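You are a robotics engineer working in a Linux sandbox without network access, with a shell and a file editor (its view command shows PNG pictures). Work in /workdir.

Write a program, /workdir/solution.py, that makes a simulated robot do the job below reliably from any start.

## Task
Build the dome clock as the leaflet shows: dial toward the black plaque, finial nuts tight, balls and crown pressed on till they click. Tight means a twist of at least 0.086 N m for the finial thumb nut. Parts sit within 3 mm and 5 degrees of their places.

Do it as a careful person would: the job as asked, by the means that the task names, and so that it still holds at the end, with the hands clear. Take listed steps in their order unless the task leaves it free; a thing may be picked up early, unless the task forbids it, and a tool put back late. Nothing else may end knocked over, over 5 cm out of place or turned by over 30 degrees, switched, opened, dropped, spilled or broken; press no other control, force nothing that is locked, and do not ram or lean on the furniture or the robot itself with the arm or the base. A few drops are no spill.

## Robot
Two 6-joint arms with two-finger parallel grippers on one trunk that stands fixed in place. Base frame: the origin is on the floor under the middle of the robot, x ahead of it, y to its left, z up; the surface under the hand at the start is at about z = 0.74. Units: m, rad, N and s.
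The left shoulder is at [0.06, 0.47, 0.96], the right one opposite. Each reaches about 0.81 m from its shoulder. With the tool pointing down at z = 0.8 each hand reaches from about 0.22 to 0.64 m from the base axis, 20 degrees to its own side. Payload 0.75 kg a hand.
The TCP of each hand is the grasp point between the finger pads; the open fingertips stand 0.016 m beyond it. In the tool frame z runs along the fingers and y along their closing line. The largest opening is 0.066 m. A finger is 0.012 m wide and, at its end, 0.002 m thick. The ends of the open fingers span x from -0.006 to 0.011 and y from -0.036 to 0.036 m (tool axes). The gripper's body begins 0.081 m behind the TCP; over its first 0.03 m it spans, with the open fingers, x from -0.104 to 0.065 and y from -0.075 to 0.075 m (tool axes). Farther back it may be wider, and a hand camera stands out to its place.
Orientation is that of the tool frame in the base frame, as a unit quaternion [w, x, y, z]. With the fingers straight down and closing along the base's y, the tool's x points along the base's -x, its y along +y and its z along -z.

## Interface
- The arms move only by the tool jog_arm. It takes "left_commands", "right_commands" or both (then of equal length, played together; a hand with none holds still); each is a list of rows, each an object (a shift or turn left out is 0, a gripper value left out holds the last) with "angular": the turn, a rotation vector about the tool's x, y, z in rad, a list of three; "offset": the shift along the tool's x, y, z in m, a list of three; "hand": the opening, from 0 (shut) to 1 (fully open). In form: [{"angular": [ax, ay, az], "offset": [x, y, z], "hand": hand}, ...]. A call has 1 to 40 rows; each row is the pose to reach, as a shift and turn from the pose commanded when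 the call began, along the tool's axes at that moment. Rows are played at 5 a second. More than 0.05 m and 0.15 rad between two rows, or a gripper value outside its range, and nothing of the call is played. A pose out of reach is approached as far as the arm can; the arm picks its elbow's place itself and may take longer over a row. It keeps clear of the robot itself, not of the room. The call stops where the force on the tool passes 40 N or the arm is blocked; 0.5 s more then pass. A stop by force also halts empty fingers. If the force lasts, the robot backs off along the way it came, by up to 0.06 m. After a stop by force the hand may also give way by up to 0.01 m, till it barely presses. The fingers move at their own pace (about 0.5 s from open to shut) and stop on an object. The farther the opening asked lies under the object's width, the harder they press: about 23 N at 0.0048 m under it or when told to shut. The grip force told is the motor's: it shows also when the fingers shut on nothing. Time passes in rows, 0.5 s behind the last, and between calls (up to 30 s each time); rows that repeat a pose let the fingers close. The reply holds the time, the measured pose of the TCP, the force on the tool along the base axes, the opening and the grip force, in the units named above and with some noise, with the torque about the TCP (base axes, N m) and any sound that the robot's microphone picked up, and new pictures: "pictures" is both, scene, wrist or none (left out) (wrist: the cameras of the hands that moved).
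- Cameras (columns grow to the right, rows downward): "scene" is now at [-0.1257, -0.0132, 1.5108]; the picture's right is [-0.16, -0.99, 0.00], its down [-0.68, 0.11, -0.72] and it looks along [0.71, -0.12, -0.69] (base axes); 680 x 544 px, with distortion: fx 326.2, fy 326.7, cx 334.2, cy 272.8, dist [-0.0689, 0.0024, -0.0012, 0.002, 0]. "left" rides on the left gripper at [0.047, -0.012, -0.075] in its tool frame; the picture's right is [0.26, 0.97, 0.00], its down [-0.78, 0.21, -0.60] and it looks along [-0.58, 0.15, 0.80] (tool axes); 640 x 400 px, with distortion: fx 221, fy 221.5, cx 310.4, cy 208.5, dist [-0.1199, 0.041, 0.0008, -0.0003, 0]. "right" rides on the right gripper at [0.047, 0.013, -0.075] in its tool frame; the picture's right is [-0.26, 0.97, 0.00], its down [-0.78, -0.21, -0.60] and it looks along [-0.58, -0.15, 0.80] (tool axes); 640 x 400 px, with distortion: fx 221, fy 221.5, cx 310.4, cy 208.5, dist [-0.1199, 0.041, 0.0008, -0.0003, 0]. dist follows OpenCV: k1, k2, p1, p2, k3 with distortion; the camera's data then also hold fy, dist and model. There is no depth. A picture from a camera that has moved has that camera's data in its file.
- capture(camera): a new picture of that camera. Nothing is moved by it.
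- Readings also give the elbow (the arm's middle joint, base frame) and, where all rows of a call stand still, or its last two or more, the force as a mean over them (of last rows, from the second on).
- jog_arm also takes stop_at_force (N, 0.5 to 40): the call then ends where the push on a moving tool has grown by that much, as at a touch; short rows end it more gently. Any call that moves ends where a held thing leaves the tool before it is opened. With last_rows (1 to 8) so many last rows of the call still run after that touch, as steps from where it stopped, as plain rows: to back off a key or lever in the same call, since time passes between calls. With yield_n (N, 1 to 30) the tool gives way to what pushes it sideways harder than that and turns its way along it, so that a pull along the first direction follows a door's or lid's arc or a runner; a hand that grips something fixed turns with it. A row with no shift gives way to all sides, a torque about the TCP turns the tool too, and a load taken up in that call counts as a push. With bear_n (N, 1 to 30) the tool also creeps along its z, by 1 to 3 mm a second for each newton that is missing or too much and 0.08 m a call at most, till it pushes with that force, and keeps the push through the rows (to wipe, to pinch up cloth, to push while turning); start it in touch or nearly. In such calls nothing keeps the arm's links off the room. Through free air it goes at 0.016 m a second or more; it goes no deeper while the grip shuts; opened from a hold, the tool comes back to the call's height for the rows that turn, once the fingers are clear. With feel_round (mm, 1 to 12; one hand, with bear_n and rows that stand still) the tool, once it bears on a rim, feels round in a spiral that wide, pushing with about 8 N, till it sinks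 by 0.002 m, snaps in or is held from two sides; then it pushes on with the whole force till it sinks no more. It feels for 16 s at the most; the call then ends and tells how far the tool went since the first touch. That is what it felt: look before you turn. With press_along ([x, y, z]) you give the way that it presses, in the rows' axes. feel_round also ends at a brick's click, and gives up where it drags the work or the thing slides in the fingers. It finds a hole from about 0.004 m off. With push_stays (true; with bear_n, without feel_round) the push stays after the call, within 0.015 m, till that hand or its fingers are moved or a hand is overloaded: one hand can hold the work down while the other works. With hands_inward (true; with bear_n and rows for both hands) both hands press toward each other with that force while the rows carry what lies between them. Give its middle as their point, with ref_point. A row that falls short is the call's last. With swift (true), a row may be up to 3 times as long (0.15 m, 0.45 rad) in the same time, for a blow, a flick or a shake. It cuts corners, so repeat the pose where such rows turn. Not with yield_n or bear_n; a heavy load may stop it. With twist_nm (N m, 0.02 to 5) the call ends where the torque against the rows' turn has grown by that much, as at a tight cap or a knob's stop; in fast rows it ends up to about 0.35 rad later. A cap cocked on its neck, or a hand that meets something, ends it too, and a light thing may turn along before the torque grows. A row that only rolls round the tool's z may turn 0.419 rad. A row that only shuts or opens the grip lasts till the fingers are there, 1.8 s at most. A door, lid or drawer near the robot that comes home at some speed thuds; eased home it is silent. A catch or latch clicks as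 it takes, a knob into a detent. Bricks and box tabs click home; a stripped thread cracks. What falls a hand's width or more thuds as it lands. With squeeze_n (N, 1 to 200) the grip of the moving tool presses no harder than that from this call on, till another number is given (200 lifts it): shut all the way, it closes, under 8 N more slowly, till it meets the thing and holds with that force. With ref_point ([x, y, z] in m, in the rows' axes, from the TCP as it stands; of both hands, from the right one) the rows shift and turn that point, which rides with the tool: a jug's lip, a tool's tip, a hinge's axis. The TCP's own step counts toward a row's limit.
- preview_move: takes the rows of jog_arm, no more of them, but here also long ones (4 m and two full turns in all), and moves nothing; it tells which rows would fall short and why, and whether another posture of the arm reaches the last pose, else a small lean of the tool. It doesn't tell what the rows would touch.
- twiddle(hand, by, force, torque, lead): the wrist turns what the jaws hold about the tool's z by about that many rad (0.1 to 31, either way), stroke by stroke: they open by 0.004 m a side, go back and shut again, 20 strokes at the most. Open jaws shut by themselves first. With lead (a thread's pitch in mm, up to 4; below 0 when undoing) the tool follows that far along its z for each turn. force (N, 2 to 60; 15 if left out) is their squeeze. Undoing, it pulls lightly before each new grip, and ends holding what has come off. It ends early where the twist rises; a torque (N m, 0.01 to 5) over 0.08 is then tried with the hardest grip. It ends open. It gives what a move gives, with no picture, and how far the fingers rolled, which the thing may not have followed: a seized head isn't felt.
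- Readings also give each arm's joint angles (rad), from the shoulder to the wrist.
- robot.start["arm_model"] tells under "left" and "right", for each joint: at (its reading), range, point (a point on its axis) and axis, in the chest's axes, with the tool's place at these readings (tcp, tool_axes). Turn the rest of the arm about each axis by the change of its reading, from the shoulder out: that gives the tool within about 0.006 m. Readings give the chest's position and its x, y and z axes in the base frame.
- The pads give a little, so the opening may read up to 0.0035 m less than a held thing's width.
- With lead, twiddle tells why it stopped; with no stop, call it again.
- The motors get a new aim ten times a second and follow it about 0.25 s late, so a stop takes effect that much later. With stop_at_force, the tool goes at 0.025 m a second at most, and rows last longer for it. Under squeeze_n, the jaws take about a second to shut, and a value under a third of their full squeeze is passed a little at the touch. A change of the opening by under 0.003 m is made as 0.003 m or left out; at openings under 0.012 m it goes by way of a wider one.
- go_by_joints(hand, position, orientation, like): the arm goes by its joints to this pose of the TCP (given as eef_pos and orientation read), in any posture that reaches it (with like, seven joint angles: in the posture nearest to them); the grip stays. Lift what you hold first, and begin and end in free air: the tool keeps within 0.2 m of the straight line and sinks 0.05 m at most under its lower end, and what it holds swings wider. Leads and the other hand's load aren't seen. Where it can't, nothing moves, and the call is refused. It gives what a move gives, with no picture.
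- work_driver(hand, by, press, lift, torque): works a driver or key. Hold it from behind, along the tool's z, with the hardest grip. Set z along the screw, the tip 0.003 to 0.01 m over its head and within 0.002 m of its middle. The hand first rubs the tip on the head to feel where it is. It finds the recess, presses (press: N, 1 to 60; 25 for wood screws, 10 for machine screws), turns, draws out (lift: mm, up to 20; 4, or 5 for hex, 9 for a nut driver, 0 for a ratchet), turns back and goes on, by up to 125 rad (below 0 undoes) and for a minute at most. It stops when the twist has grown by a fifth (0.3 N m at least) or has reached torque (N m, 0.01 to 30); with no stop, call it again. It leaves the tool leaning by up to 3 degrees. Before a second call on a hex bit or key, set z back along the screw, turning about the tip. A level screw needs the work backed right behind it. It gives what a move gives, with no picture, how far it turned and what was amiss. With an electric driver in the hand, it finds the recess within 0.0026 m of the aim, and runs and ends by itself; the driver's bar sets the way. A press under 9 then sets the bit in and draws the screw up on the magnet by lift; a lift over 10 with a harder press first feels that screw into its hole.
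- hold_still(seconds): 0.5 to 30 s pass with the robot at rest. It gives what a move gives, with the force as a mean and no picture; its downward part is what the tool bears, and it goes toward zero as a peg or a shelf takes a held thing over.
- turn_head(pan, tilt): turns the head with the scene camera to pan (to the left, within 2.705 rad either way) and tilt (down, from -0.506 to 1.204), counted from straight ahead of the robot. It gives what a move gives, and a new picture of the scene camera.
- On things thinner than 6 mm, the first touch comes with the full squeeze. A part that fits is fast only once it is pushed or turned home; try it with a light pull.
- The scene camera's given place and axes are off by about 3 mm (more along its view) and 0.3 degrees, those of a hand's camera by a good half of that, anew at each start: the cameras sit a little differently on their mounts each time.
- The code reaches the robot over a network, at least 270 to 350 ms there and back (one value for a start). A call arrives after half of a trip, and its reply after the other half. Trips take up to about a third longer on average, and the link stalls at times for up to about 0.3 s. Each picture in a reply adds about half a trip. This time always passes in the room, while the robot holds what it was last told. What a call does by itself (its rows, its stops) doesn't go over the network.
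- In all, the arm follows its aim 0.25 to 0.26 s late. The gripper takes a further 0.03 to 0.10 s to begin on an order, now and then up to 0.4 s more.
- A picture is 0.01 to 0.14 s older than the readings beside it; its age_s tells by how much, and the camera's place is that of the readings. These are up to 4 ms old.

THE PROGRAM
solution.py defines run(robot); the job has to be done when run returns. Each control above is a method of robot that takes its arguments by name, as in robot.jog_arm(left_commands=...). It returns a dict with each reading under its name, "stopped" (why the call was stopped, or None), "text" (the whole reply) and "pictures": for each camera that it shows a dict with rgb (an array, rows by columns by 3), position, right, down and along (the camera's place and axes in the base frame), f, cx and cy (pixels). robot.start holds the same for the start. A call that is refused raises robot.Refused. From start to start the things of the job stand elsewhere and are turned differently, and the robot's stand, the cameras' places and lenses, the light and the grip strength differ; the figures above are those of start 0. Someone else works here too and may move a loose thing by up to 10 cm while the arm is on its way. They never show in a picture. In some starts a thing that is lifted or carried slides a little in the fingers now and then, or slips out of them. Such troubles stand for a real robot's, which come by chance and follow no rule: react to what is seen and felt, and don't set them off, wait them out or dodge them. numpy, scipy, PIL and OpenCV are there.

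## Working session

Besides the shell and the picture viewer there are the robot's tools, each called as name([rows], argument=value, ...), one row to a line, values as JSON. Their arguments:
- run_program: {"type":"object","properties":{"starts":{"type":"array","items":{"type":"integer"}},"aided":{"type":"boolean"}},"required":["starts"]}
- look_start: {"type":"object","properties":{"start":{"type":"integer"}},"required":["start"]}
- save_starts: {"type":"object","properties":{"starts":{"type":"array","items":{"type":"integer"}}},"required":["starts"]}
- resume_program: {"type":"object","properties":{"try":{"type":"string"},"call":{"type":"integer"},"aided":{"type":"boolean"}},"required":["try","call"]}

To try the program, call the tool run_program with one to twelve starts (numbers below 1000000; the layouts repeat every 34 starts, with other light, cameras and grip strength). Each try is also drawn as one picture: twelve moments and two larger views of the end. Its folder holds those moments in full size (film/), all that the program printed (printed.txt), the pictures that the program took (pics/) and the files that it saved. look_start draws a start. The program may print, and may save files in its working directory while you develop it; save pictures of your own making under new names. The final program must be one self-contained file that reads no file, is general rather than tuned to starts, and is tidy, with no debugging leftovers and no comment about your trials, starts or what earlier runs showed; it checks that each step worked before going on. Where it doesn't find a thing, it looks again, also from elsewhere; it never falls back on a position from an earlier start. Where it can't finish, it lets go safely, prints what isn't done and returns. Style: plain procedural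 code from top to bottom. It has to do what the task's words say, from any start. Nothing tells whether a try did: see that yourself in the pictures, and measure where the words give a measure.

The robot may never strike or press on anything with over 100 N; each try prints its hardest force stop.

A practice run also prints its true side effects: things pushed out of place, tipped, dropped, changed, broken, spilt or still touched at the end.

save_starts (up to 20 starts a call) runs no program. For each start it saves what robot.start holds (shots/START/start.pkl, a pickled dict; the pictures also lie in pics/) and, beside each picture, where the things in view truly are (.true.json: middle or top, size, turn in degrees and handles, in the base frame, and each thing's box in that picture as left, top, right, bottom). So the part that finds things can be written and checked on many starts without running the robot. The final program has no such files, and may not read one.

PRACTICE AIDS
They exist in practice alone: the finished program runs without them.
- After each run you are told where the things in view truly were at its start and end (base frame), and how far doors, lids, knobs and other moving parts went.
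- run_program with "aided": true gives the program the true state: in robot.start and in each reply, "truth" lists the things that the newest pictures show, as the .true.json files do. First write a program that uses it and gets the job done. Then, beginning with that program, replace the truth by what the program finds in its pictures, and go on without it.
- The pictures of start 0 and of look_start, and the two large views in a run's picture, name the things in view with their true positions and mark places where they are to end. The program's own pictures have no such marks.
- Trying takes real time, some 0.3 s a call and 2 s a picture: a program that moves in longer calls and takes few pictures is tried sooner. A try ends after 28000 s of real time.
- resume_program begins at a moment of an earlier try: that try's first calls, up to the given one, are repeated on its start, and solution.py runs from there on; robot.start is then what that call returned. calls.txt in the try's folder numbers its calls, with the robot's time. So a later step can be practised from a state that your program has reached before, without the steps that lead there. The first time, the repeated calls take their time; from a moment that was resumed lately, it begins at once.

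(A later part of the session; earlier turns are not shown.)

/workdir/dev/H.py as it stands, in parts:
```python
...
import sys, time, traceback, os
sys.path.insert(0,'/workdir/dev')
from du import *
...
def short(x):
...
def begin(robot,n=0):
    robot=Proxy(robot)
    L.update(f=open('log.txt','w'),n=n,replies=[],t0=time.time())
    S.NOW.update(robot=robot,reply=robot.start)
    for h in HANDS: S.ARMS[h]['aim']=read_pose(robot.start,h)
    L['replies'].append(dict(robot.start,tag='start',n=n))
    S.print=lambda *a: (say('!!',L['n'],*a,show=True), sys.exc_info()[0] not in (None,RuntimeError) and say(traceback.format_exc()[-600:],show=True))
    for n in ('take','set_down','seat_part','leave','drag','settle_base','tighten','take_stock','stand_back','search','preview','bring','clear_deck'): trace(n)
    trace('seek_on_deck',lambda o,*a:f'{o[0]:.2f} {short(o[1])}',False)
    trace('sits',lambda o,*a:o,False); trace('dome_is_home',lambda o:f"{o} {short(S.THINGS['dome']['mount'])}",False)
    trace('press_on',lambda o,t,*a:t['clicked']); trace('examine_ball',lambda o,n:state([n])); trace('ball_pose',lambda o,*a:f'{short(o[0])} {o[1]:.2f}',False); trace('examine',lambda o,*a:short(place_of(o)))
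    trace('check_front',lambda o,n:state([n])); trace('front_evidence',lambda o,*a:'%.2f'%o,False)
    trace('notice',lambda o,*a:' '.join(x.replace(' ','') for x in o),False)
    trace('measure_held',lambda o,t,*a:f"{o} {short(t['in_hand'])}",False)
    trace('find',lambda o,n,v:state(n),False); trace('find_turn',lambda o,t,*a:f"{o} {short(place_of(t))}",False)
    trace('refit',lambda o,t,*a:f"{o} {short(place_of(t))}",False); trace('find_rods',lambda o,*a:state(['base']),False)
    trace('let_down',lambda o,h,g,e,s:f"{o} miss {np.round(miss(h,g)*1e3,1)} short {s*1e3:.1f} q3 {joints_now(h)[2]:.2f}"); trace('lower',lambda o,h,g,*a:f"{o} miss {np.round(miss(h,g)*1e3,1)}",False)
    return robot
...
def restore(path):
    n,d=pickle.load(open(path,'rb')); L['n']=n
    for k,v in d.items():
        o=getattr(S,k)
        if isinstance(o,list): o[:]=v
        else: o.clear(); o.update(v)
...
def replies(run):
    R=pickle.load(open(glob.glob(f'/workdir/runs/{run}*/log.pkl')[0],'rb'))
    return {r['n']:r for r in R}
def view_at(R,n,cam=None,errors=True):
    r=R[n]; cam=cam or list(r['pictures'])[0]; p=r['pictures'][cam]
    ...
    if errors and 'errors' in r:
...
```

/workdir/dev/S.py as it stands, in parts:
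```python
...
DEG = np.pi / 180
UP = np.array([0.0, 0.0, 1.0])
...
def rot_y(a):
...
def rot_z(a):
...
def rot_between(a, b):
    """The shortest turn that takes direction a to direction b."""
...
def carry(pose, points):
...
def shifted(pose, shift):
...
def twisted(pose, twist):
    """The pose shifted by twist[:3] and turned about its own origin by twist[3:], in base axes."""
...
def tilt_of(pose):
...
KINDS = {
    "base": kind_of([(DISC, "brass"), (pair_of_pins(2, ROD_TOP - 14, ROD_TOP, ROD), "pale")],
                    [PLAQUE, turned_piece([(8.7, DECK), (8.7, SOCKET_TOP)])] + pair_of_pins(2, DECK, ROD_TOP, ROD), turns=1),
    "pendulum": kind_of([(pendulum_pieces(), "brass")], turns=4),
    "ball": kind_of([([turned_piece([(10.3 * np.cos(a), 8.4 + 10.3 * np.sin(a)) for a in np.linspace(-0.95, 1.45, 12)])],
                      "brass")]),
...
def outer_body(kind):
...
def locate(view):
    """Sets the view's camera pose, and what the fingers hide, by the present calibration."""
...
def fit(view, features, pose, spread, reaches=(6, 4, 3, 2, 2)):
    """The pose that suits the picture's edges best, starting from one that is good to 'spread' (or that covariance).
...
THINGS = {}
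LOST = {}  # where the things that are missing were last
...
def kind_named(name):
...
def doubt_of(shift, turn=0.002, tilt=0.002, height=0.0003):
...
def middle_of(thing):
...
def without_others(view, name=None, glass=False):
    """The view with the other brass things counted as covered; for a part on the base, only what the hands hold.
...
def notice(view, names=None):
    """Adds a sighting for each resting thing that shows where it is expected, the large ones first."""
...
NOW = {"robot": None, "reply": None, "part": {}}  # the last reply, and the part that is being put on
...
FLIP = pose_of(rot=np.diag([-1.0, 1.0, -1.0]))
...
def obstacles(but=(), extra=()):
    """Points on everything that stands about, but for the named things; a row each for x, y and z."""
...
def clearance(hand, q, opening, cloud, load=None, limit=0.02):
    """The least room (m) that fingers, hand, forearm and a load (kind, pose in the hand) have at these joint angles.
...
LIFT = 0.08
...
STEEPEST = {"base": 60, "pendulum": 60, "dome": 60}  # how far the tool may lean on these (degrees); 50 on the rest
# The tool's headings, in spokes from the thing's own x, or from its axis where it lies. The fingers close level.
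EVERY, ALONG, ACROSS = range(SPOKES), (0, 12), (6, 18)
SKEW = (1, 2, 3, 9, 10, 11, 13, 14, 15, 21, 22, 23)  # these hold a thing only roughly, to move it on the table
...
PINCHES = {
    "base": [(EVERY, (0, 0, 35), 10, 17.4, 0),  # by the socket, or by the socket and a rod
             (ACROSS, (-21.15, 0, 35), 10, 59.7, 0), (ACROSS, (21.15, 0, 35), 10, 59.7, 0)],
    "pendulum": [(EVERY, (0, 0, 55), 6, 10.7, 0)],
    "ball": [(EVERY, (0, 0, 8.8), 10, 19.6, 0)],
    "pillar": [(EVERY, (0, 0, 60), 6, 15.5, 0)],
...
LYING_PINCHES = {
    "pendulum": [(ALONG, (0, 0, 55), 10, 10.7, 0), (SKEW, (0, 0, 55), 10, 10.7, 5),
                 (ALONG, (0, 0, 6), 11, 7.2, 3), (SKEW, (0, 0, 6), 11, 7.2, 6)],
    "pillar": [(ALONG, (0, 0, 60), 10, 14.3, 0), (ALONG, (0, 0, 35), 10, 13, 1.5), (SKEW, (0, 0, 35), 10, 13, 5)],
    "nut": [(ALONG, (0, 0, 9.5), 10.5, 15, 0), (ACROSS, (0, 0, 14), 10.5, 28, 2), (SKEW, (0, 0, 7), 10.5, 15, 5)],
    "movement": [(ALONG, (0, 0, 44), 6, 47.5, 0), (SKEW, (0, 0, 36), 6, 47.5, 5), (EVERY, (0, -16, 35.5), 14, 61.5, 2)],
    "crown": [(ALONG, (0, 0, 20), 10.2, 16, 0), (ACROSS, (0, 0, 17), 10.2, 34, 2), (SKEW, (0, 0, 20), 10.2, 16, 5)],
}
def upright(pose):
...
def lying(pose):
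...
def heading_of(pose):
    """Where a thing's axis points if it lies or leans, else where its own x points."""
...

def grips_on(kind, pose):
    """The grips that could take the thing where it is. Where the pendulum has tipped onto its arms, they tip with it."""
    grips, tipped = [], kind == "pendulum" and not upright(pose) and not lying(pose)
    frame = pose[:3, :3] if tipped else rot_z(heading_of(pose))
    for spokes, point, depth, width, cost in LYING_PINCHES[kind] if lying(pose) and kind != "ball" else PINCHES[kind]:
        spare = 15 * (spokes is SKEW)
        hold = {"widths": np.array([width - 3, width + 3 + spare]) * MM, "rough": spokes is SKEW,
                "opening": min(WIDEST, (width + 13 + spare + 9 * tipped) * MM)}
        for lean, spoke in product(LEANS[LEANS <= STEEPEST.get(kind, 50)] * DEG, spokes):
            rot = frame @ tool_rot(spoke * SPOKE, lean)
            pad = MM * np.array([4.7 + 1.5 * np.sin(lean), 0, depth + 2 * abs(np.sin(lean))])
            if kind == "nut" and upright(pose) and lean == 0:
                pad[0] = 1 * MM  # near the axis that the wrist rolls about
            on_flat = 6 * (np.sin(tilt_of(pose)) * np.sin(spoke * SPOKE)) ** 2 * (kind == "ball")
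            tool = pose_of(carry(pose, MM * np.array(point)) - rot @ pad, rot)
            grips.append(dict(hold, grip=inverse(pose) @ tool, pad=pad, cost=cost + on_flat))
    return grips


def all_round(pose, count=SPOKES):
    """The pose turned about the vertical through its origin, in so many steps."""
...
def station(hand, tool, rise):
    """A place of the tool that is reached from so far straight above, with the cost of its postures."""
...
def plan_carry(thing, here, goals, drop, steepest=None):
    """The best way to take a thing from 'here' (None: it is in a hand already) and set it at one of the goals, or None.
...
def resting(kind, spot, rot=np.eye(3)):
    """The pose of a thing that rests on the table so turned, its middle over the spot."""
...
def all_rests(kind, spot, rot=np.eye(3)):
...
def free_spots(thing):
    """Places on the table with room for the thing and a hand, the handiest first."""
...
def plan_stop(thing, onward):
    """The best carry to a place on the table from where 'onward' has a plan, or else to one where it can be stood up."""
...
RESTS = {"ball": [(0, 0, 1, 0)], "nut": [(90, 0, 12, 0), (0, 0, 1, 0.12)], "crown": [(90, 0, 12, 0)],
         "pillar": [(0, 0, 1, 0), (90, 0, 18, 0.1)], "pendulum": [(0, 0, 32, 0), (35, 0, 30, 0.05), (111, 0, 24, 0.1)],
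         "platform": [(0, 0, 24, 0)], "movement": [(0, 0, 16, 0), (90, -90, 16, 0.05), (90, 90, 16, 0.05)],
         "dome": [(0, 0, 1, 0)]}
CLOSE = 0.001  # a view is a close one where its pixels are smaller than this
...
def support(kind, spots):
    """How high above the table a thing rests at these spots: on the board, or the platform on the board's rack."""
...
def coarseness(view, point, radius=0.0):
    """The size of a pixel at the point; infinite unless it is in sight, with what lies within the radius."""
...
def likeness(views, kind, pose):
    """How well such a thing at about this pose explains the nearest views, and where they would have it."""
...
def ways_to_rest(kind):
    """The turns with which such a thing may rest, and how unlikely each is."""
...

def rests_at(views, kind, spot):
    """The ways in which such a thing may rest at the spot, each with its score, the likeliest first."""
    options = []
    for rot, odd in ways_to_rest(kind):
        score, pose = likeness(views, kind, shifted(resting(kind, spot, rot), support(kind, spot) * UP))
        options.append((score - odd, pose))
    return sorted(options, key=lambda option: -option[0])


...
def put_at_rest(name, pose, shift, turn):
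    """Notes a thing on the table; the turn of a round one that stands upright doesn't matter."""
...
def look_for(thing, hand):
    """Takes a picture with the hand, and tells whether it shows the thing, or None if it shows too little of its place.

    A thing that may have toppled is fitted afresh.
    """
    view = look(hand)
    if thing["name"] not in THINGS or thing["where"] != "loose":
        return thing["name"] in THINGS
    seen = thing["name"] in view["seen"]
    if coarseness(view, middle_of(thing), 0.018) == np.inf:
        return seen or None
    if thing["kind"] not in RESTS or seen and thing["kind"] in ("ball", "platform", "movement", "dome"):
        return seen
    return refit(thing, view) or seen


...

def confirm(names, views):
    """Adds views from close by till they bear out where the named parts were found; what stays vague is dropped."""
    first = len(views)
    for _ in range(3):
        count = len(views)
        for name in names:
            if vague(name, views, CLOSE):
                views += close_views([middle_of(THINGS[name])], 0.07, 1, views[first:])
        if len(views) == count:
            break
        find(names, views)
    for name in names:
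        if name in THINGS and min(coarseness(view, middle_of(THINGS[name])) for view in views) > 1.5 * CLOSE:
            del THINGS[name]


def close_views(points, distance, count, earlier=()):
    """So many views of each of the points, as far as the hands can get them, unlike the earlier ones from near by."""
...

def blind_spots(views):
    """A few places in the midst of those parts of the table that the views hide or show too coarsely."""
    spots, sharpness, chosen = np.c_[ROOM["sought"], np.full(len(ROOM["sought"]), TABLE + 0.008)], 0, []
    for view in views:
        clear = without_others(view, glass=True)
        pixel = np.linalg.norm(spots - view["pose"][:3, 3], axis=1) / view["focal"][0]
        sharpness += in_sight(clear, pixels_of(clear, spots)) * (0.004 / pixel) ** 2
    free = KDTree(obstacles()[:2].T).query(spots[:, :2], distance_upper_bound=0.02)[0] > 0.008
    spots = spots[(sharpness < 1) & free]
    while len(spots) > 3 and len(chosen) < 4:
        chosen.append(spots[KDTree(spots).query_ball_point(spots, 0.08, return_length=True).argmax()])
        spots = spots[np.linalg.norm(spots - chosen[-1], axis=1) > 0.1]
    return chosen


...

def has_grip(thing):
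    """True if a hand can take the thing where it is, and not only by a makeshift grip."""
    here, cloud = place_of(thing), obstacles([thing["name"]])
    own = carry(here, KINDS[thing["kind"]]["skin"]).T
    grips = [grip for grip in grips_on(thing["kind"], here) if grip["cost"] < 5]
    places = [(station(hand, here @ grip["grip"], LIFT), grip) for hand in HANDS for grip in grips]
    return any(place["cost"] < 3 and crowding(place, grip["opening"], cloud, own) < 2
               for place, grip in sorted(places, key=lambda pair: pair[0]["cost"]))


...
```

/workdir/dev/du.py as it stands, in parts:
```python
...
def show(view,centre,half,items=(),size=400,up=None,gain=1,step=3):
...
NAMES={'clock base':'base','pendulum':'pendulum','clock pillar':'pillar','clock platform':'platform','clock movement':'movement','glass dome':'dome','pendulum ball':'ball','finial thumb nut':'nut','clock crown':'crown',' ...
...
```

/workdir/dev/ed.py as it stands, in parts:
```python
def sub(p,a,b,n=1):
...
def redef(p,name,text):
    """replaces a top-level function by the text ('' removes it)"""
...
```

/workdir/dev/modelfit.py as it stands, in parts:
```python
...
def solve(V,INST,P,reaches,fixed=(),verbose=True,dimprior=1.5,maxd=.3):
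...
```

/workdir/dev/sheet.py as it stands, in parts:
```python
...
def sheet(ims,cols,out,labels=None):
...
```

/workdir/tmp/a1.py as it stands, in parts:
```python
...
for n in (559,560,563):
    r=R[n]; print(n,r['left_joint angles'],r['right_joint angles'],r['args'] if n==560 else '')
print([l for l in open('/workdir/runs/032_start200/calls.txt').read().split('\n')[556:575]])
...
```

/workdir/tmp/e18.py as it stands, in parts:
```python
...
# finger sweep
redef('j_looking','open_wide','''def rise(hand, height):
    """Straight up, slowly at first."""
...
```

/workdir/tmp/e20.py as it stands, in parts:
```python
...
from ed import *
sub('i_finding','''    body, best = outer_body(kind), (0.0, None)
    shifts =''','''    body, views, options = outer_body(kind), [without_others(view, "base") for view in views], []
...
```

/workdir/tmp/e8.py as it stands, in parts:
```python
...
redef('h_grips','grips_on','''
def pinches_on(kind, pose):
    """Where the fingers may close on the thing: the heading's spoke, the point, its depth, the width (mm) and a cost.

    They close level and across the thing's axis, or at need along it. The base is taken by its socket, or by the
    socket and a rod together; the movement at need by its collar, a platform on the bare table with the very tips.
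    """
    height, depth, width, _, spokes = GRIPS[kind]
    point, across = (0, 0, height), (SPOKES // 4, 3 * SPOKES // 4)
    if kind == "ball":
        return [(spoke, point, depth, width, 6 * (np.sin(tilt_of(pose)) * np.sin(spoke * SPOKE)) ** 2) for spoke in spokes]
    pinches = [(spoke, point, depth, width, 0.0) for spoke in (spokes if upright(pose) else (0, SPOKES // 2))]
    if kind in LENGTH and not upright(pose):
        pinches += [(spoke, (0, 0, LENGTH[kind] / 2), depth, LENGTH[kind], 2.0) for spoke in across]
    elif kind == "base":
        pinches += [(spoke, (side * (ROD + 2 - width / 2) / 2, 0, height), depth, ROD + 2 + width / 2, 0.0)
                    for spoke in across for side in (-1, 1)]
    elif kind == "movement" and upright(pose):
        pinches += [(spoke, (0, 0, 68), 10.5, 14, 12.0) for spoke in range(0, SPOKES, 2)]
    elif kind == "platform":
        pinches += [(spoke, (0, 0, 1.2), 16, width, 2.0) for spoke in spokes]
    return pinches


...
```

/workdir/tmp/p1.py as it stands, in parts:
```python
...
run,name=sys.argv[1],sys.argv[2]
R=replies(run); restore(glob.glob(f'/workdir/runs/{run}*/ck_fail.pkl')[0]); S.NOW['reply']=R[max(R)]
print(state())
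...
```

View /workdir/tmp/v.png

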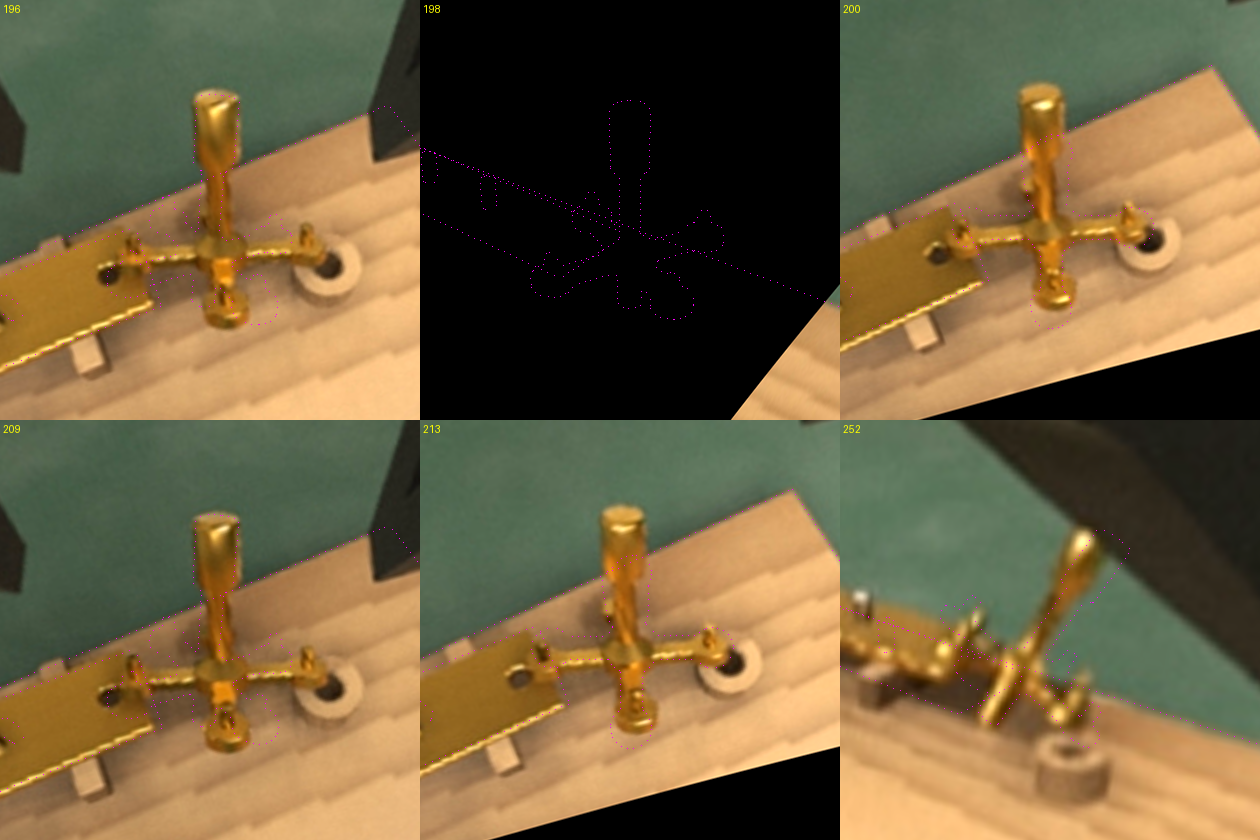

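```bash
cd /workdir/dev; cat ed.py; cat ../src/a_geometry.py | sed -n 1,110p; cat > ../tmp/q1.py <<'E'
import sys; sys.path.insert(0,'/workdir/dev')
from H import *
run,name=sys.argv[1],sys.argv[2]; ns=[int(x) for x in sys.argv[3].split(',')]
R=replies(run); restore(glob.glob(f'/workdir/runs/{run}*/ck_fail.pkl')[0])
views=[view_at(R,n,errors=False) for n in ns]
clear=[S.without_others(v,name,glass=True) for v in views]
kind=S.kind_named(name); pose=R[ns[-1]]['things'][name][2]
t=time.time()
for k in range(20): S.likeness(clear,kind,pose)
print((time.time()-t)/20)
E
python ../tmp/q1.py 042_start396 pendulum 196,200,252;python ../tmp/q1.py 042_start394 movement 77,79,81,83
```

```text
def sub(p,a,b,n=1):
    p='/workdir/src/'+p+'.py'; s=open(p).read(); assert s.count(a)>=1,(p,a); open(p,'w').write(s.replace(a,b) if n==0 else s.replace(a,b,n))
def redef(p,name,text):
    """replaces a top-level function by the text ('' removes it)"""
    import re
    p='/workdir/src/'+p+'.py'; s=open(p).read(); a=s.index('def '+name+'(')
    m=re.search(r'\n\n\n(?=\S)|\Z',s[a:]); b=a+m.start()
    text=text.strip('\n')
    s=s[:a]+text+s[b:]+('\n' if b==len(s) else '') if text else s[:a]+s[b+3:]
    open(p,'w').write(s)
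"""Builds the dome clock: base, pendulum, balls, pillars, platform, nuts, movement, crown, dome."""
from itertools import product

import cv2
import numpy as np
from scipy import ndimage
from scipy.optimize import linear_sum_assignment
from scipy.spatial import ConvexHull, KDTree
from scipy.spatial.transform import Rotation

TABLE = 0.74
MM = 0.001
DEG = np.pi / 180
UP = np.array([0.0, 0.0, 1.0])
HANDS = ("left", "right")

# ---------------------------------------------------------------- poses


def rot_x(a):
    c, s = np.cos(a), np.sin(a)
    return np.array([[1, 0, 0], [0, c, -s], [0, s, c]])


def rot_y(a):
    c, s = np.cos(a), np.sin(a)
    return np.array([[c, 0, s], [0, 1, 0], [-s, 0, c]])


def rot_z(a):
    c, s = np.cos(a), np.sin(a)
    return np.array([[c, -s, 0], [s, c, 0], [0, 0, 1]])


def rot_of(vector):
    return cv2.Rodrigues(np.array(vector, float))[0]


def vector_of(rot):
    return Rotation.from_matrix(rot).as_rotvec()


def unit(v):
    return v / np.maximum(np.linalg.norm(v, axis=-1, keepdims=True), 1e-12)


def norm(v):
    return float(np.dot(v, v)) ** 0.5


def wrap(angle, period=2 * np.pi):
    return (angle + period / 2) % period - period / 2


def rot_between(a, b):
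    """The shortest turn that takes direction a to direction b."""
    axis = np.cross(a, b)
    if norm(axis) < 1e-9:
        return np.eye(3) if a @ b > 0 else rot_of(np.pi * unit(np.cross(a, [0.6, 0.48, 0.64])))
    return rot_of(unit(axis) * np.arctan2(norm(axis), a @ b))


def pose_of(position=(0, 0, 0), rot=None):
    pose = np.eye(4)
    pose[:3, 3] = position
    if rot is not None:
        pose[:3, :3] = rot
    return pose


def inverse(pose):
    return pose_of(-pose[:3, :3].T @ pose[:3, 3], pose[:3, :3].T)


def carry(pose, points):
    return np.asarray(points, float) @ pose[:3, :3].T + pose[:3, 3]


def shifted(pose, shift):
    return pose_of(pose[:3, 3] + shift, pose[:3, :3])


def twisted(pose, twist):
    """The pose shifted by twist[:3] and turned about its own origin by twist[3:], in base axes."""
    return pose_of(pose[:3, 3] + twist[:3], rot_of(twist[3:]) @ pose[:3, :3])


def twist_between(a, b):
    return np.r_[b[:3, 3] - a[:3, 3], vector_of(b[:3, :3] @ a[:3, :3].T)]


def between(a, b, share):
    return twisted(a, twist_between(a, b) * share)


def spun(pose, angle):
    return pose @ pose_of(rot=rot_z(angle))


def levelled(pose):
    return pose_of(pose[:3, 3], rot_between(pose[:3, 2], UP) @ pose[:3, :3])


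def yaw_of(pose):
    return float(np.arctan2(pose[1, 0], pose[0, 0]))


def tilt_of(pose):
    return float(np.arccos(np.clip(pose[2, 2], -1, 1)))

0.01009805202484131Traceback (most recent call last):
  File "/workdir/dev/../tmp/q1.py", line 5, in <module>
    views=[view_at(R,n,errors=False) for n in ns]
           ~~~~~~~^^^^^^^^^^^^^^^^^^
  File "/workdir/dev/H.py", line 103, in view_at
    r=R[n]; cam=cam or list(r['pictures'])[0]; p=r['pictures'][cam]
                       ~~~~~~~~~~~~~~~~~~~^^^
IndexError: list index out of range
```

```bash
cd /workdir/dev; python - <<'E'
from ed import *
sub('i_finding','''"platform": [(0, 0, 24, 0)], "movement": [(0, 0, 16, 0), (90, -90, 16, 0.05), (90, 90, 16, 0.05)],
         "dome": [(0, 0, 1, 0)]}''','''"platform": [(0, 0, 24, 0)], "dome": [(0, 0, 1, 0)],
         "movement": [(0, 0, 16, 0)] + [(90, turn, 16, 0.05) for turn in (-90, 90, -14, -166)]}''')
redef('i_finding','rests_at','''
def rests_at(views, kind, spot, ways=None):
    """The ways in which such a thing may rest at the spot, each with its score, the likeliest first."""
    options = []
    for rot, odd in ways or ways_to_rest(kind):
        score, pose = likeness(views, kind, shifted(resting(kind, spot, rot), support(kind, spot) * UP))
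        options.append((score - odd, pose))
    return sorted(options, key=lambda option: -option[0])


def joint_fit(views, kind, pose, spread):
    """Fits a thing to the edges in all the views at once: the share of its outlines that they bear out, and its pose."""
    features, edges = KINDS[kind]["features"], [(outer_body(kind), "any")]
    for reach in (10, 8, 6, 5, 4, 3, 3, 2):
        fits = [fit(view, features if reach > 4 else edges, pose, doubt_of(1e-6, 1e-6, 1e-6, 1e-6), (reach,)) for view in views]
        pose = twisted(pose, np.linalg.solve(sum(found["information"] for found in fits) + np.diag(spread ** -2),
                                             sum(found["pull"] for found in fits)))
    shares = [fit(view, edges, pose, doubt_of(0.0005, 0.01, 0.01, 0.0005), (2, 2))["share"] for view in views]
    return np.mean(shares) + likeness(views, kind, pose)[0] / 2, pose


def true_rest(views, kind, spot):
    """How a part lies at the spot by several close views: in one of the usual ways, unless it clearly leans on something."""
    anyhow = [(rot, 0) for rot in Rotation.random(1500 if KINDS[kind]["turns"] else 300, random_state=0).as_matrix()]
    usual = [joint_fit(views, kind, pose, doubt_of(0.002, 0.1, 1e-4, 1e-4)) for _, pose in rests_at(views, kind, spot)[:8]]
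    free = [joint_fit(views, kind, pose, doubt_of(0.002, 0.1, 0.1, 0.002)) for _, pose in rests_at(views, kind, spot, anyhow)[:12]]
    print([round(s,2) for s,_ in usual],[round(s,2) for s,_ in free])
    return max(usual + [(score - 0.08, pose) for score, pose in free], key=lambda option: option[0])
''')
E
cat > ../tmp/q1.py <<'E'
import sys; sys.path.insert(0,'/workdir/dev')
from H import *
run,name=sys.argv[1],sys.argv[2]; ns=[int(x) for x in sys.argv[3].split(',')]
R=replies(run); restore(glob.glob(f'/workdir/runs/{run}*/ck_fail.pkl')[0])
ns=[next(m for m in sorted(R) if m>=n and R[m].get('pictures') and 'scene' not in R[m]['pictures']) for n in ns]
views=[view_at(R,n,errors=False) for n in ns]
clear=[S.without_others(v,name,glass=True) for v in views]
kind=S.kind_named(name); pose=R[ns[-1]]['things'][name][2]
t=time.time()
s,p=S.true_rest(clear,kind,carry(pose,S.outer_body(kind)['middle'])[:2]); print(ns,s,short(p),time.time()-t)
print([(x['centre'],x['yaw'],x['tilt']) for x in R[ns[-1]]['truth'] if NAMES.get(x['name'])==name])
sheet([show(v,carry(p,KINDS[kind]['solid']['middle']),.06,[(S.outer_body(kind),p)],320,gain=1.3,step=3) for v in views],4,'/workdir/tmp/v.png',ns)
E
python -c "import du"; python ../tmp/q1.py 042_start394 movement 77,79,81,83; cp ../tmp/v.png ../tmp/v2.png; python ../tmp/q1.py 042_start396 pendulum 234,236,252,254
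```

```text
[np.float64(1.26), np.float64(0.78), np.float64(0.74), np.float64(0.61), np.float64(0.65), np.float64(0.65), np.float64(0.68), np.float64(0.91)] [np.float64(1.26), np.float64(0.85), np.float64(0.72), np.float64(0.73), np.float64(0.69), np.float64(0.83), np.float64(0.74), np.float64(0.63), np.float64(0.74), np.float64(1.0), np.float64(0.75), np.float64(1.14)]
[77, 79, 83, 83] 1.2586559712802812 [401.5 -26.  766.4]y-52.4t90.0 21.3736674785614
[([0.429, -0.002, 0.767], -52.0, 90)]
[np.float64(0.61), np.float64(0.62), np.float64(0.62), np.float64(0.66), np.float64(0.56), np.float64(0.55), np.float64(0.51), np.float64(0.49)] [np.float64(1.05), np.float64(1.05), np.float64(0.84), np.float64(0.76), np.float64(0.89), np.float64(0.76), np.float64(0.77), np.float64(1.0), np.float64(0.62), np.float64(0.82), np.float64(0.59), np.float64(1.03)]
[234, 236, 252, 254] 0.9691459463869109 [514.8 270.1 752.4]y117.6t33.3 16.606173515319824
[([0.529, 0.265, 0.78], -143.0, 34)]
```

View /workdir/tmp/v.png

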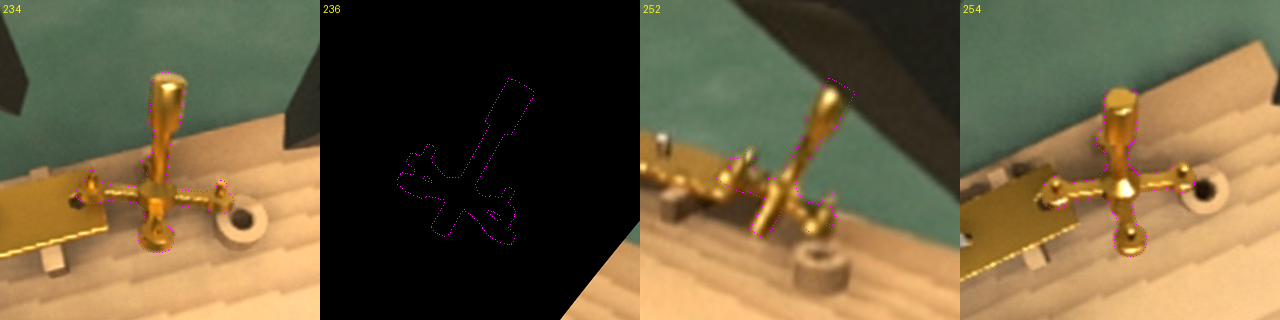

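```bash
cd /workdir/dev; python - <<'E'
from ed import *
sub('i_finding','''    print([round(s,2) for s,_ in usual],[round(s,2) for s,_ in free])
''','')
sub('j_looking','''    if thing["kind"] not in RESTS or seen and thing["kind"] in ("ball", "platform", "movement", "dome"):
        return seen''','''    sure = thing["kind"] in ("ball", "platform", "movement", "dome") or thing["stay"].get("examined")
    if thing["kind"] not in RESTS or seen and sure:
        return seen''')
sub('j_looking','''def blind_spots(views):''','''def examine_fallen(name):
    """Looks at a part that was lost from several sides, as it may lie in any way."""
    kind, point = kind_named(name), middle_of(THINGS[name])
    views = close_views([point], 0.08, 4)
    for view in views:
        locate(view)
    clear = [view for view in (without_others(view, name, glass=True) for view in views) if coarseness(view, point) < np.inf]
    if name in THINGS and len(clear) > 1:
        score, pose = true_rest(clear, kind, point[:2])
        if score > 0.8:
            THINGS[name]["stay"]["sightings"] = []
            put_at_rest(name, pose, 0.001, 0.05)["stay"]["examined"] = True
            for view in views:
                notice(view, [name])


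def blind_spots(views):''')
sub('j_looking','''            confirm(names, views)
        if ["movement"]''','''            confirm(names, views)
        for name in sum(sought, []):
            if name in THINGS and name in LOST and kind_named(name) not in ("ball", "dome"):
                examine_fallen(name)
        if ["movement"]''')
sub('h_grips','''    "crown": [(ALONG, (0, 0, 20), 10.2, 16, 0), (ACROSS''','''    "movement on its side": [(ALONG, (0, -2.2, 44), 6, 31.2, 0), (SKEW, (0, -2.2, 36), 6, 31.2, 5)],
    "crown": [(ALONG, (0, 0, 20), 10.2, 16, 0), (ACROSS''')
sub('h_grips','''def grips_on(kind, pose):
    """The grips that could take the thing where it is. Where the pendulum has tipped onto its arms, they tip with it."""
    grips, tipped = [], kind == "pendulum" and not upright(pose) and not lying(pose)
    frame = pose[:3, :3] if tipped else rot_z(heading_of(pose))
    for spokes, point, depth, width, cost in LYING_PINCHES[kind] if lying(pose) and kind != "ball" else PINCHES[kind]:
''','''def pinches_on(kind, pose):
    """The pinches that suit the way a thing rests, and the axes in which their headings and leans count."""
    level = rot_z(heading_of(pose))
    if kind == "ball" or upright(pose):
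        return PINCHES[kind], level
    if not lying(pose):
        return PINCHES[kind], pose[:3, :3]
    if kind != "movement":
        return LYING_PINCHES.get(kind, []), level
    axis = np.abs(pose[2, :2]).argmin()
    across = pose[:3, axis] * np.sign(pose[:3, axis] @ level[:, 1])
    return LYING_PINCHES["movement on its side" if axis else "movement"], rot_between(level[:, 1], across) @ level


def grips_on(kind, pose):
    """The grips that could take the thing where it is."""
    grips, tipped = [], kind != "ball" and not upright(pose) and not lying(pose)
    pinches, frame = pinches_on(kind, pose)
    for spokes, point, depth, width, cost in pinches:
''')
sub('h_grips',"where it lies. The fingers close level.","where it lies.")
E
sed -i "s/trace('seek_on_deck',/trace('true_rest',lambda o,v,k,*a:f'{k} {len(v)} {o[0]:.2f} {short(o[1])}',False); trace('seek_on_deck',/" H.py
python -c "import du,H"; cat > ../tmp/q2.py <<'E'
import sys; sys.path.insert(0,'/workdir/dev')
from H import *
run,name=sys.argv[1],sys.argv[2]; ns=[int(x) for x in sys.argv[3].split(',')]
R=replies(run); restore(glob.glob(f'/workdir/runs/{run}*/ck_fail.pkl')[0])
S.NOW['reply']=R[max(n for n in R if 'left_joint angles' in R[n])]
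ns=[next(m for m in sorted(R) if m>=n and R[m].get('pictures') and 'scene' not in R[m]['pictures']) for n in ns]
views=[view_at(R,n,errors=False) for n in ns]
clear=[S.without_others(v,name,glass=True) for v in views]
kind=S.kind_named(name); pose=R[ns[-1]]['things'][name][2]
s,p=S.true_rest(clear,kind,carry(pose,S.outer_body(kind)['middle'])[:2]); print(ns,s,short(p))
th=S.put_at_rest(name,p,.001,.05)
print('has_grip',S.has_grip(th))
t=time.time(); plan=S.plan_stop(th,lambda pose: S.upright(pose) and {'cost':0.}); print(short(plan), plan and short(plan['goal']), time.time()-t)
plan=S.plan_stop(th,lambda pose: S.plan_carry(th,pose,S.all_round(pose,4),LIFT)); print(short(plan), plan and short(plan['goal']), time.time()-t)
E
python ../tmp/q2.py 042_start394 movement 77,79,83;python ../tmp/q2.py 042_start396 pendulum 234,252,254
```

```text
[77, 79, 83] 1.2416957239044273 [401.4 -26.  766.4]y-52.4t90.0
has_grip False
None None 18.57245659828186
<r c5.3 lean18 lean18> [ 317.2 -226.4  766.7]y127.6t90.0 56.56858587265015
[234, 252, 254] 1.1914474237112356 [515.3 269.8 752.2]y-62.5t32.0
has_grip True
<l c0.5 lean3 lean30> [500. 510. 740.]y60.0t0.0 10.099220991134644
<l c0.1 lean9 lean9> [486.5 499.7 744.3]y-2.5t32.0 14.501306772232056
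```

```bash
cd /workdir/dev; cat > ../tmp/q3.py <<'E'
import sys; sys.path.insert(0,'/workdir/dev')
from H import *
run='042_start394'; name=kind='movement'
R=replies(run); restore(glob.glob(f'/workdir/runs/{run}*/ck_fail.pkl')[0])
S.NOW['reply']=R[max(n for n in R if 'left_joint angles' in R[n])]
th=THINGS[name]
spots=S.free_spots(th)[:2]; print(spots)
for turn in (-14,-166,90,-90):
  for hd in (0,90,180,270):
    pose=S.resting(kind,spots[0],rot_z(hd*DEG)@rot_y(90*DEG)@rot_z(turn*DEG))
    p=S.plan_carry(th,pose,S.all_rests(kind,spots[0]),LIFT); print(turn,hd,short(p))
pose=S.resting(kind,spots[0],rot_z(180*DEG)@rot_y(90*DEG)@rot_z(-14*DEG))
cloud=S.obstacles([name]); own=carry(pose,KINDS[kind]['skin']).T
for g in S.grips_on(kind,pose):
    if g['rough']: continue
    st=S.station('right',pose@g['grip'],LIFT)
    print(round(tilt_of(pose@g['grip']@FLIP)/DEG),round(tilt_of(g['grip']@FLIP)/DEG),round(st['cost'],1),st['path'] and [round(S.clearance('right',q,g['opening'],own,limit=.01)*1e3,1) for q in st['path']],st['path'] and round(S.clearance('right',st['path'][0],g['opening'],cloud,limit=.02)*1e3,1))
E
python ../tmp/q3.py
```

```text
Traceback (most recent call last):
  File "/workdir/dev/../tmp/q3.py", line 6, in <module>
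    th=THINGS[name]
       ~~~~~~^^^^^^
KeyError: 'movement'
```

```bash
cd /workdir/dev; sed -i 's/^th=THINGS\[name\]/th=S.put_at_rest(name,pose_of([.42,0,.74]),.001,.05)/' ../tmp/q3.py; python ../tmp/q3.py; cat ../src/g_planning.py | sed -n 1,75p
```

```text
[array([ 0.53, -0.17]), array([ 0.5, -0.1])]
-14 0 None
-14 90 None
-14 180 None
-14 270 None
-166 0 None
-166 90 None
-166 180 None
-166 270 None
90 0 None
90 90 None
90 180 <r c1.3 lean40 lean50>
90 270 None
-90 0 None
-90 90 None
-90 180 <r c3.2 lean50 lean42>
-90 270 None
42 50 inf None None
42 130 inf None None
33 60 0.7 [4.5, 2.2, -1.0, 10.0, 10.0] 7.4
33 120 inf None None
20 75 0.1 [4.5, 2.3, -0.9, 10.0, 10.0] 6.0
20 105 0.5 [4.5, 2.3, -1.0, 10.0, 10.0] 19.4
14 90 0.2 [4.5, 2.2, -1.0, 10.0, 10.0] 12.2
14 90 0.2 [4.5, 2.4, -0.9, 10.0, 10.0] 17.9
20 105 0.4 [4.5, 1.9, -1.0, 10.0, 10.0] 20.0
20 75 0.1 [4.5, 2.2, -1.1, 10.0, 10.0] 7.9
33 120 inf None None
33 60 0.6 [4.4, 1.9, -0.8, 10.0, 10.0] 7.4
42 130 inf None None
42 50 inf None None
51 140 inf None None
51 40 0.6 [4.4, 2.0, -0.4, 10.0, 10.0] 5.3


# ---------------------------------------------------------------- clearance, postures and ways

ROOM = {
    "table": None,  # spots on the table within reach
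    "inside": None,  # how far inside the table's edges they lie
    "sought": None,  # spots where parts are sought; the robot's stand hides the nearest of them from the head
    "shown": None,  # the pixels of the head's picture that show the table
    "leaflet": np.zeros((0, 3)),  # points on and round the leaflet
    "stand": None,  # the leaflet as a body
    "reserved": np.zeros((0, 3)),  # points where nothing is to be set down
    "coming": np.zeros((0, 3)),  # points that the clock is going to take up
    "barred": [],  # hands and tool poses at which the robot's own body was in the way
}
PARKED = np.array([0.1, -0.75, 2.0, 0.0, 1.75, 0.0])
FLIP = pose_of(rot=np.diag([-1.0, 1.0, -1.0]))


def own_body_points():
    a, z = np.meshgrid(np.arange(0, 6.28, 0.15), np.arange(0.83, 1.03, 0.02))
    radius = np.where(z < 0.92, 0.115, 0.075)
    column = np.c_[(radius * np.cos(a)).ravel(), (radius * np.sin(a)).ravel(), z.ravel()]
    x, y = np.meshgrid(np.arange(0.03, 0.171, 0.02), np.arange(-0.7, 0.7, 0.02))
    plate = np.c_[x.ravel(), y.ravel(), np.full(x.size, 0.855)]
    return np.vstack([plate, plate[x.ravel() > 0.16] - 0.03 * UP, plate[x.ravel() > 0.16] - 0.06 * UP]
                     + [column + SHOULDER[hand] * [1, 1, 0] for hand in HANDS])


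OWN_BODY = own_body_points()


def obstacles(but=(), extra=()):
    """Points on everything that stands about, but for the named things; a row each for x, y and z."""
    clouds = [carry(place_of(thing), KINDS[thing["kind"]]["skin"]) for thing in THINGS.values()
              if thing["name"] not in but and thing["where"] not in HANDS]
    clouds += [carry(pose, KINDS[kind_named(name)]["skin"]) for name, pose in LOST.items() if name not in THINGS]
    return np.vstack(clouds + [ROOM["leaflet"], ROOM["coming"], OWN_BODY] + list(extra)).T.copy()


def boxed(cloud, low, high):
    return cloud.compress(((cloud > low[:, None]) & (cloud < high[:, None])).all(0), axis=1)


def seen_from(pose, cloud):
    return pose[:3, :3].T @ (cloud - pose[:3, 3:])


def block_distance(block, cloud, limit):
    cloud = boxed(cloud, block["low"] - limit, block["high"] + limit)
    return float((block["planes"][:, :3] @ cloud + block["planes"][:, 3:]).max(0).min(initial=limit))


def height_of(block, pose):
    """How high the block's lowest corner is above the table."""
    return (block["corners"] @ pose[2, :3]).min() + pose[2, 3] - TABLE


def clearance(hand, q, opening, cloud, load=None, limit=0.02):
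    """The least room (m) that fingers, hand, forearm and a load (kind, pose in the hand) have at these joint angles.

    The table counts as an obstacle for all but the fingertips and the load, which only must not enter it.
    """
    tool, origins, _ = links(hand, q + ERRORS[hand][:6])
    tool, rooms = shoulder_error(hand) @ tool, [limit]
    corners = carry(tool, HAND_BOX)
    local = seen_from(tool, boxed(cloud, corners.min(0) - limit, corners.max(0) + limit))
    for block in PALM:
        rooms += [block_distance(block, local, limit + 0.002) - 0.002, height_of(block, tool) - 0.001]
    for side in (-1, 1):
        finger = pose_of([0, side * opening / 2, 0])
        for block in FINGER_BLOCKS[side]:
            low = height_of(block, tool @ finger) - 0.0008
            rooms += [block_distance(block, local - finger[:3, 3:], limit), limit if low > 0 else low]
    if load:
```

```bash
cd /workdir/dev; python - <<'E'
from ed import *
sub('h_grips','''    grips, tipped = [], kind != "ball" and not upright(pose) and not lying(pose)
    pinches, frame = pinches_on(kind, pose)
''','''    grips, (pinches, frame) = [], pinches_on(kind, pose)
    tipped = frame[2, 2] < 0.99
''')
sub('h_grips','spare + 9 * tipped','spare + 13 * tipped')
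E
python -c "import du"; python ../tmp/q3.py | head -17;  python ../tmp/q2.py 042_start394 movement 77,79,83;python ../tmp/q2.py 042_start396 pendulum 234,252,254
```

```text
[array([ 0.53, -0.17]), array([ 0.5, -0.1])]
-14 0 None
-14 90 None
-14 180 <r c1.7 lean51 lean40>
-14 270 None
-166 0 None
-166 90 None
-166 180 <r c1.3 lean42 lean50>
-166 270 None
90 0 None
90 90 None
90 180 <r c1.3 lean40 lean50>
90 270 None
-90 0 None
-90 90 None
-90 180 <r c3.2 lean50 lean42>
-90 270 None
[77, 79, 83] 1.2416957239044273 [401.4 -26.  766.4]y-52.4t90.0
has_grip True
<r c0.7 lean20 lean20> [476.4 -72.8 766.7]y-142.4t90.0 8.768544673919678
<r c0.5 lean20 lean20> [ 495.9 -158.2  766.7]y-112.4t90.0 11.077080011367798
[234, 252, 254] 1.1914474237112356 [515.3 269.8 752.2]y-62.5t32.0
has_grip True
<l c0.5 lean3 lean30> [500. 510. 740.]y60.0t0.0 9.710227966308594
<l c0.1 lean9 lean9> [486.5 499.7 744.3]y-2.5t32.0 14.117982149124146
```

```bash
cd /workdir/dev; grep -v "^ *$" ../runs/042_start390/printed.txt | tail -12 | cut -c1-200; grep -n "seek_on_deck\|DROP\|^!!" ../runs/042_start390/log.txt | cut -c1-160 | head -50; cat ../tmp/p9.py
```

```text
INJECT DECK {'ball': 0, 'crown': 0}
!! 258 At the balls: the ball slipped from the fingers.
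!! 1015 At the nuts: the fingers have lost the nut.
!! 1358 At the crown: the crown slipped from the fingers.
!! 1485 At the crown: the crown is not to be found.
!! 1608 At the crown: the crown is not to be found.
!! 1732 At the crown: the crown is not to be found.
!! 1855 At the crown: the crown is not to be found.
!! 1978 At the crown: the crown is not to be found.
FAILED at the crown
calls 1978 sim 4501 real 3898
560:DROP
562:!! 258 At the balls: the ball slipped from the fingers.
854:< seek_on_deck 0.84 [359.6   4.  767.7]y-0.4t0.0
870:< seek_on_deck 0.90 [359.6   4.6 767.6]y1.2t0.0
1865:!! 1015 At the nuts: the fingers have lost the nut.
2383:DROP
2385:!! 1358 At the crown: the crown slipped from the fingers.
2630:< seek_on_deck 0.61 [336.  -53.1 776.2]y179.2t90.0
2647:< seek_on_deck 0.48 [326.3 -46.3 776.1]y-124.5t90.0
2649:!! 1485 At the crown: the crown is not to be found.
2877:< seek_on_deck 0.60 [306.1 -46.6 775.9]y150.6t90.0
2897:< seek_on_deck 0.54 [299.3 -54.5 776.2]y-4.5t90.0
2899:!! 1608 At the crown: the crown is not to be found.
3173:< seek_on_deck 0.65 [335.6 -51.  776.2]y167.7t90.0
3190:< seek_on_deck 0.47 [309.9 -75.6 776. ]y-118.3t90.0
3192:!! 1732 At the crown: the crown is not to be found.
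3423:< seek_on_deck 0.64 [336.  -51.7 776.1]y-177.3t90.0
3440:< seek_on_deck 0.49 [309.3 -75.6 776.1]y73.2t90.0
3442:!! 1855 At the crown: the crown is not to be found.
3673:< seek_on_deck 0.62 [336.  -52.4 776.1]y-9.0t90.0
3690:< seek_on_deck 0.47 [310.1 -73.7 776.1]y-125.2t90.0
3692:!! 1978 At the crown: the crown is not to be found.
import sys; sys.path.insert(0,'/workdir/dev')
from H import *
import re
def trial(run,kinds,most=3):
    R=replies(run); lines=open(glob.glob(f'/workdir/runs/{run}*/log.txt')[0]).read().split('\n'); n=0; starts=[]
    for l in lines:
        m=re.match(r' *(\d+) +[\d./]+ ',l)
        if m: n=int(m.group(1))
        if l.startswith('> settle_base'): starts.append(n)
    for a in starts[-most:] if most>0 else starts[1::3]:
        ns=[m for m in sorted(R) if m>a and R[m].get('pictures') and 'scene' not in R[m]['pictures']][:8]
        if len(ns)<8: continue
        last=R[ns[-1]]; THINGS.clear()
        for k,(kind,w,p) in last['things'].items():
            if w not in HANDS: put(k,p,doubt_of(.001))
        for c,e in last['errors'].items(): S.ERRORS[c]=e.copy()
        views=[without_others(view_at(R,m,errors=False),'base') for m in ns[:4]]
        b=place_of(THINGS['base'])[:3,3]; tr=[(t['name'][-5:],t['centre']) for t in R[ns[0]]['truth'] if norm(np.array(t['centre'][:2])-b[:2])<.06 and t['centre'][2]<.785]
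        t0=time.time(); print(run,a,last['tag'][:14],*[f"{k} {s:.2f} {np.round(carry(p,outer_body(k)['middle'])[:2]*1e3)}" for k in kinds for s,p in [S.seek_on_deck(views,k)]],tr,'%.0fs'%(time.time()-t0),flush=True)
trial('041_start381',['ball','nut','crown'],5)
for r in ('041_start376','041_start383','039_start340'): trial(r,['ball','nut','crown'],0)
```

```bash
cd /workdir/dev; for s in 388 389 391 392 393 395 397 398 399; do echo $s; grep "^!!\|^calls" ../runs/042_start$s/printed.txt | cut -c1-120; done; python lg.py 042_start389 915 975 s | cut -c1-200
```

```text
388
!! 376 At the balls: the ball slipped from the fingers.
!! 594 At the balls: the ball is not where it was.
!! 735 At the balls: the ball is not where it was.
calls 1720 sim 3768 real 3443
389
!! 712 At the nuts: the nut slipped from the fingers.
!! 941 At the nuts: the platform doesn't show on the base as it should.
!! 969 At the nuts: the platform doesn't show on the base as it should.
calls 1585 sim 3323 real 2935
391
!! 77 At placing the base: the nut slipped from the fingers.
!! 90 At placing the base: the nut is not where it was.
calls 1288 sim 2427 real 2243
392
!! 148 At placing the base: the base is no longer where it was.
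!! 177 At placing the base: the nut slipped from the fingers.
!! 1125 At the crown: the crown is not where it was.
calls 1268 sim 2372 real 2234
393
!! 431 At the balls: the ball slipped from the fingers.
!! 561 At the balls: the ball slipped from the fingers.
!! 926 At the balls: the ball doesn't go on.
!! 1276 At the platform: the platform doesn't go on.
!! 1290 At the platform: the platform slipped from the fingers.
calls 1910 sim 3688 real 3358
395
!! 360 At the balls: the ball is not where it was.
calls 1225 sim 2293 real 2098
397
!! 1014 At the movement: the movement doesn't show on the base as it should.
calls 1159 sim 2123 real 1919
398
calls 1301 sim 2474 real 2180
399
!! 1067 At the nuts: the fingers have lost the nut.
calls 1286 sim 2346 real 2124
917 > let_down left [319.8 46.1 857.7]y-122.6t140.6 0.0120 0.0049
926 < let_down True miss [ 2.2 -1.1 -2.7] short 4.9 q3 1.64
929 > examine platform 0.1396
935 < find_turn 1 [311.5 -12. 840.2]y87.3t0.0
938 < find_turn 1 [311.6 -11.7 840.2]y87.1t0.0
941 < find_turn 1 [311.6 -12. 840.3]y87.3t0.0
941 !! 941 At the nuts: the platform doesn't show on the base as it should.
941 > stand_back
943 > take_stock
945 > settle_base 1.0472
958 > examine platform 1.0472
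963 < find_turn 0 [311.6 -11.8 840.1]y85.9t0.0
965 < find_turn 0 [311.7 -11.4 840.1]y87.7t0.0
969 < find_turn 1 [312. -12.5 840. ]y87.5t0.0
969 !! 969 At the nuts: the platform doesn't show on the base as it should.
969 > stand_back
973 > take_stock
975 > settle_base 1.0472
```

```bash
cd /workdir/dev; python lg.py 042_start389 975 1010 s | cut -c1-200;python lg.py 042_start397 995 1040 s | cut -c1-200; python v.py 042_start389 931,935,938,941,960,963,965,969 75 platform 320
```

```text
975 > settle_base 1.0472
990 > examine platform 1.0472
995 < find_turn 2 [310.3 -11.4 839.5]y87.5t0.0
995 < examine [310.3 -11.4 839.5]y87.5t0.0
995 > search [1]
995 < find
1005 < find
999 < let_down True miss [-0.4 -0.3 -0.9] short 0.0 q3 1.12
1002 > examine movement 0.0698
1008 < find_turn 0 [347.2 1.8 841.4]y89.5t0.0
1011 < find_turn 0 [347.6 1.4 841.6]y88.2t0.0
1014 < find_turn 0 [347.9 1.7 841.5]y88.4t0.1
1014 !! 1014 At the movement: the movement doesn't show on the base as it should.
1014 > stand_back
1018 > take_stock
1020 > settle_base 1.0472
1033 > examine movement 1.0472
1039 < find_turn 2 [344.9 -2.7 841.7]y93.9t0.0
1039 < examine [344.9 -2.7 841.7]y93.9t0.0
1039 > search [1]
1039 > examine movement 0.0698
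```

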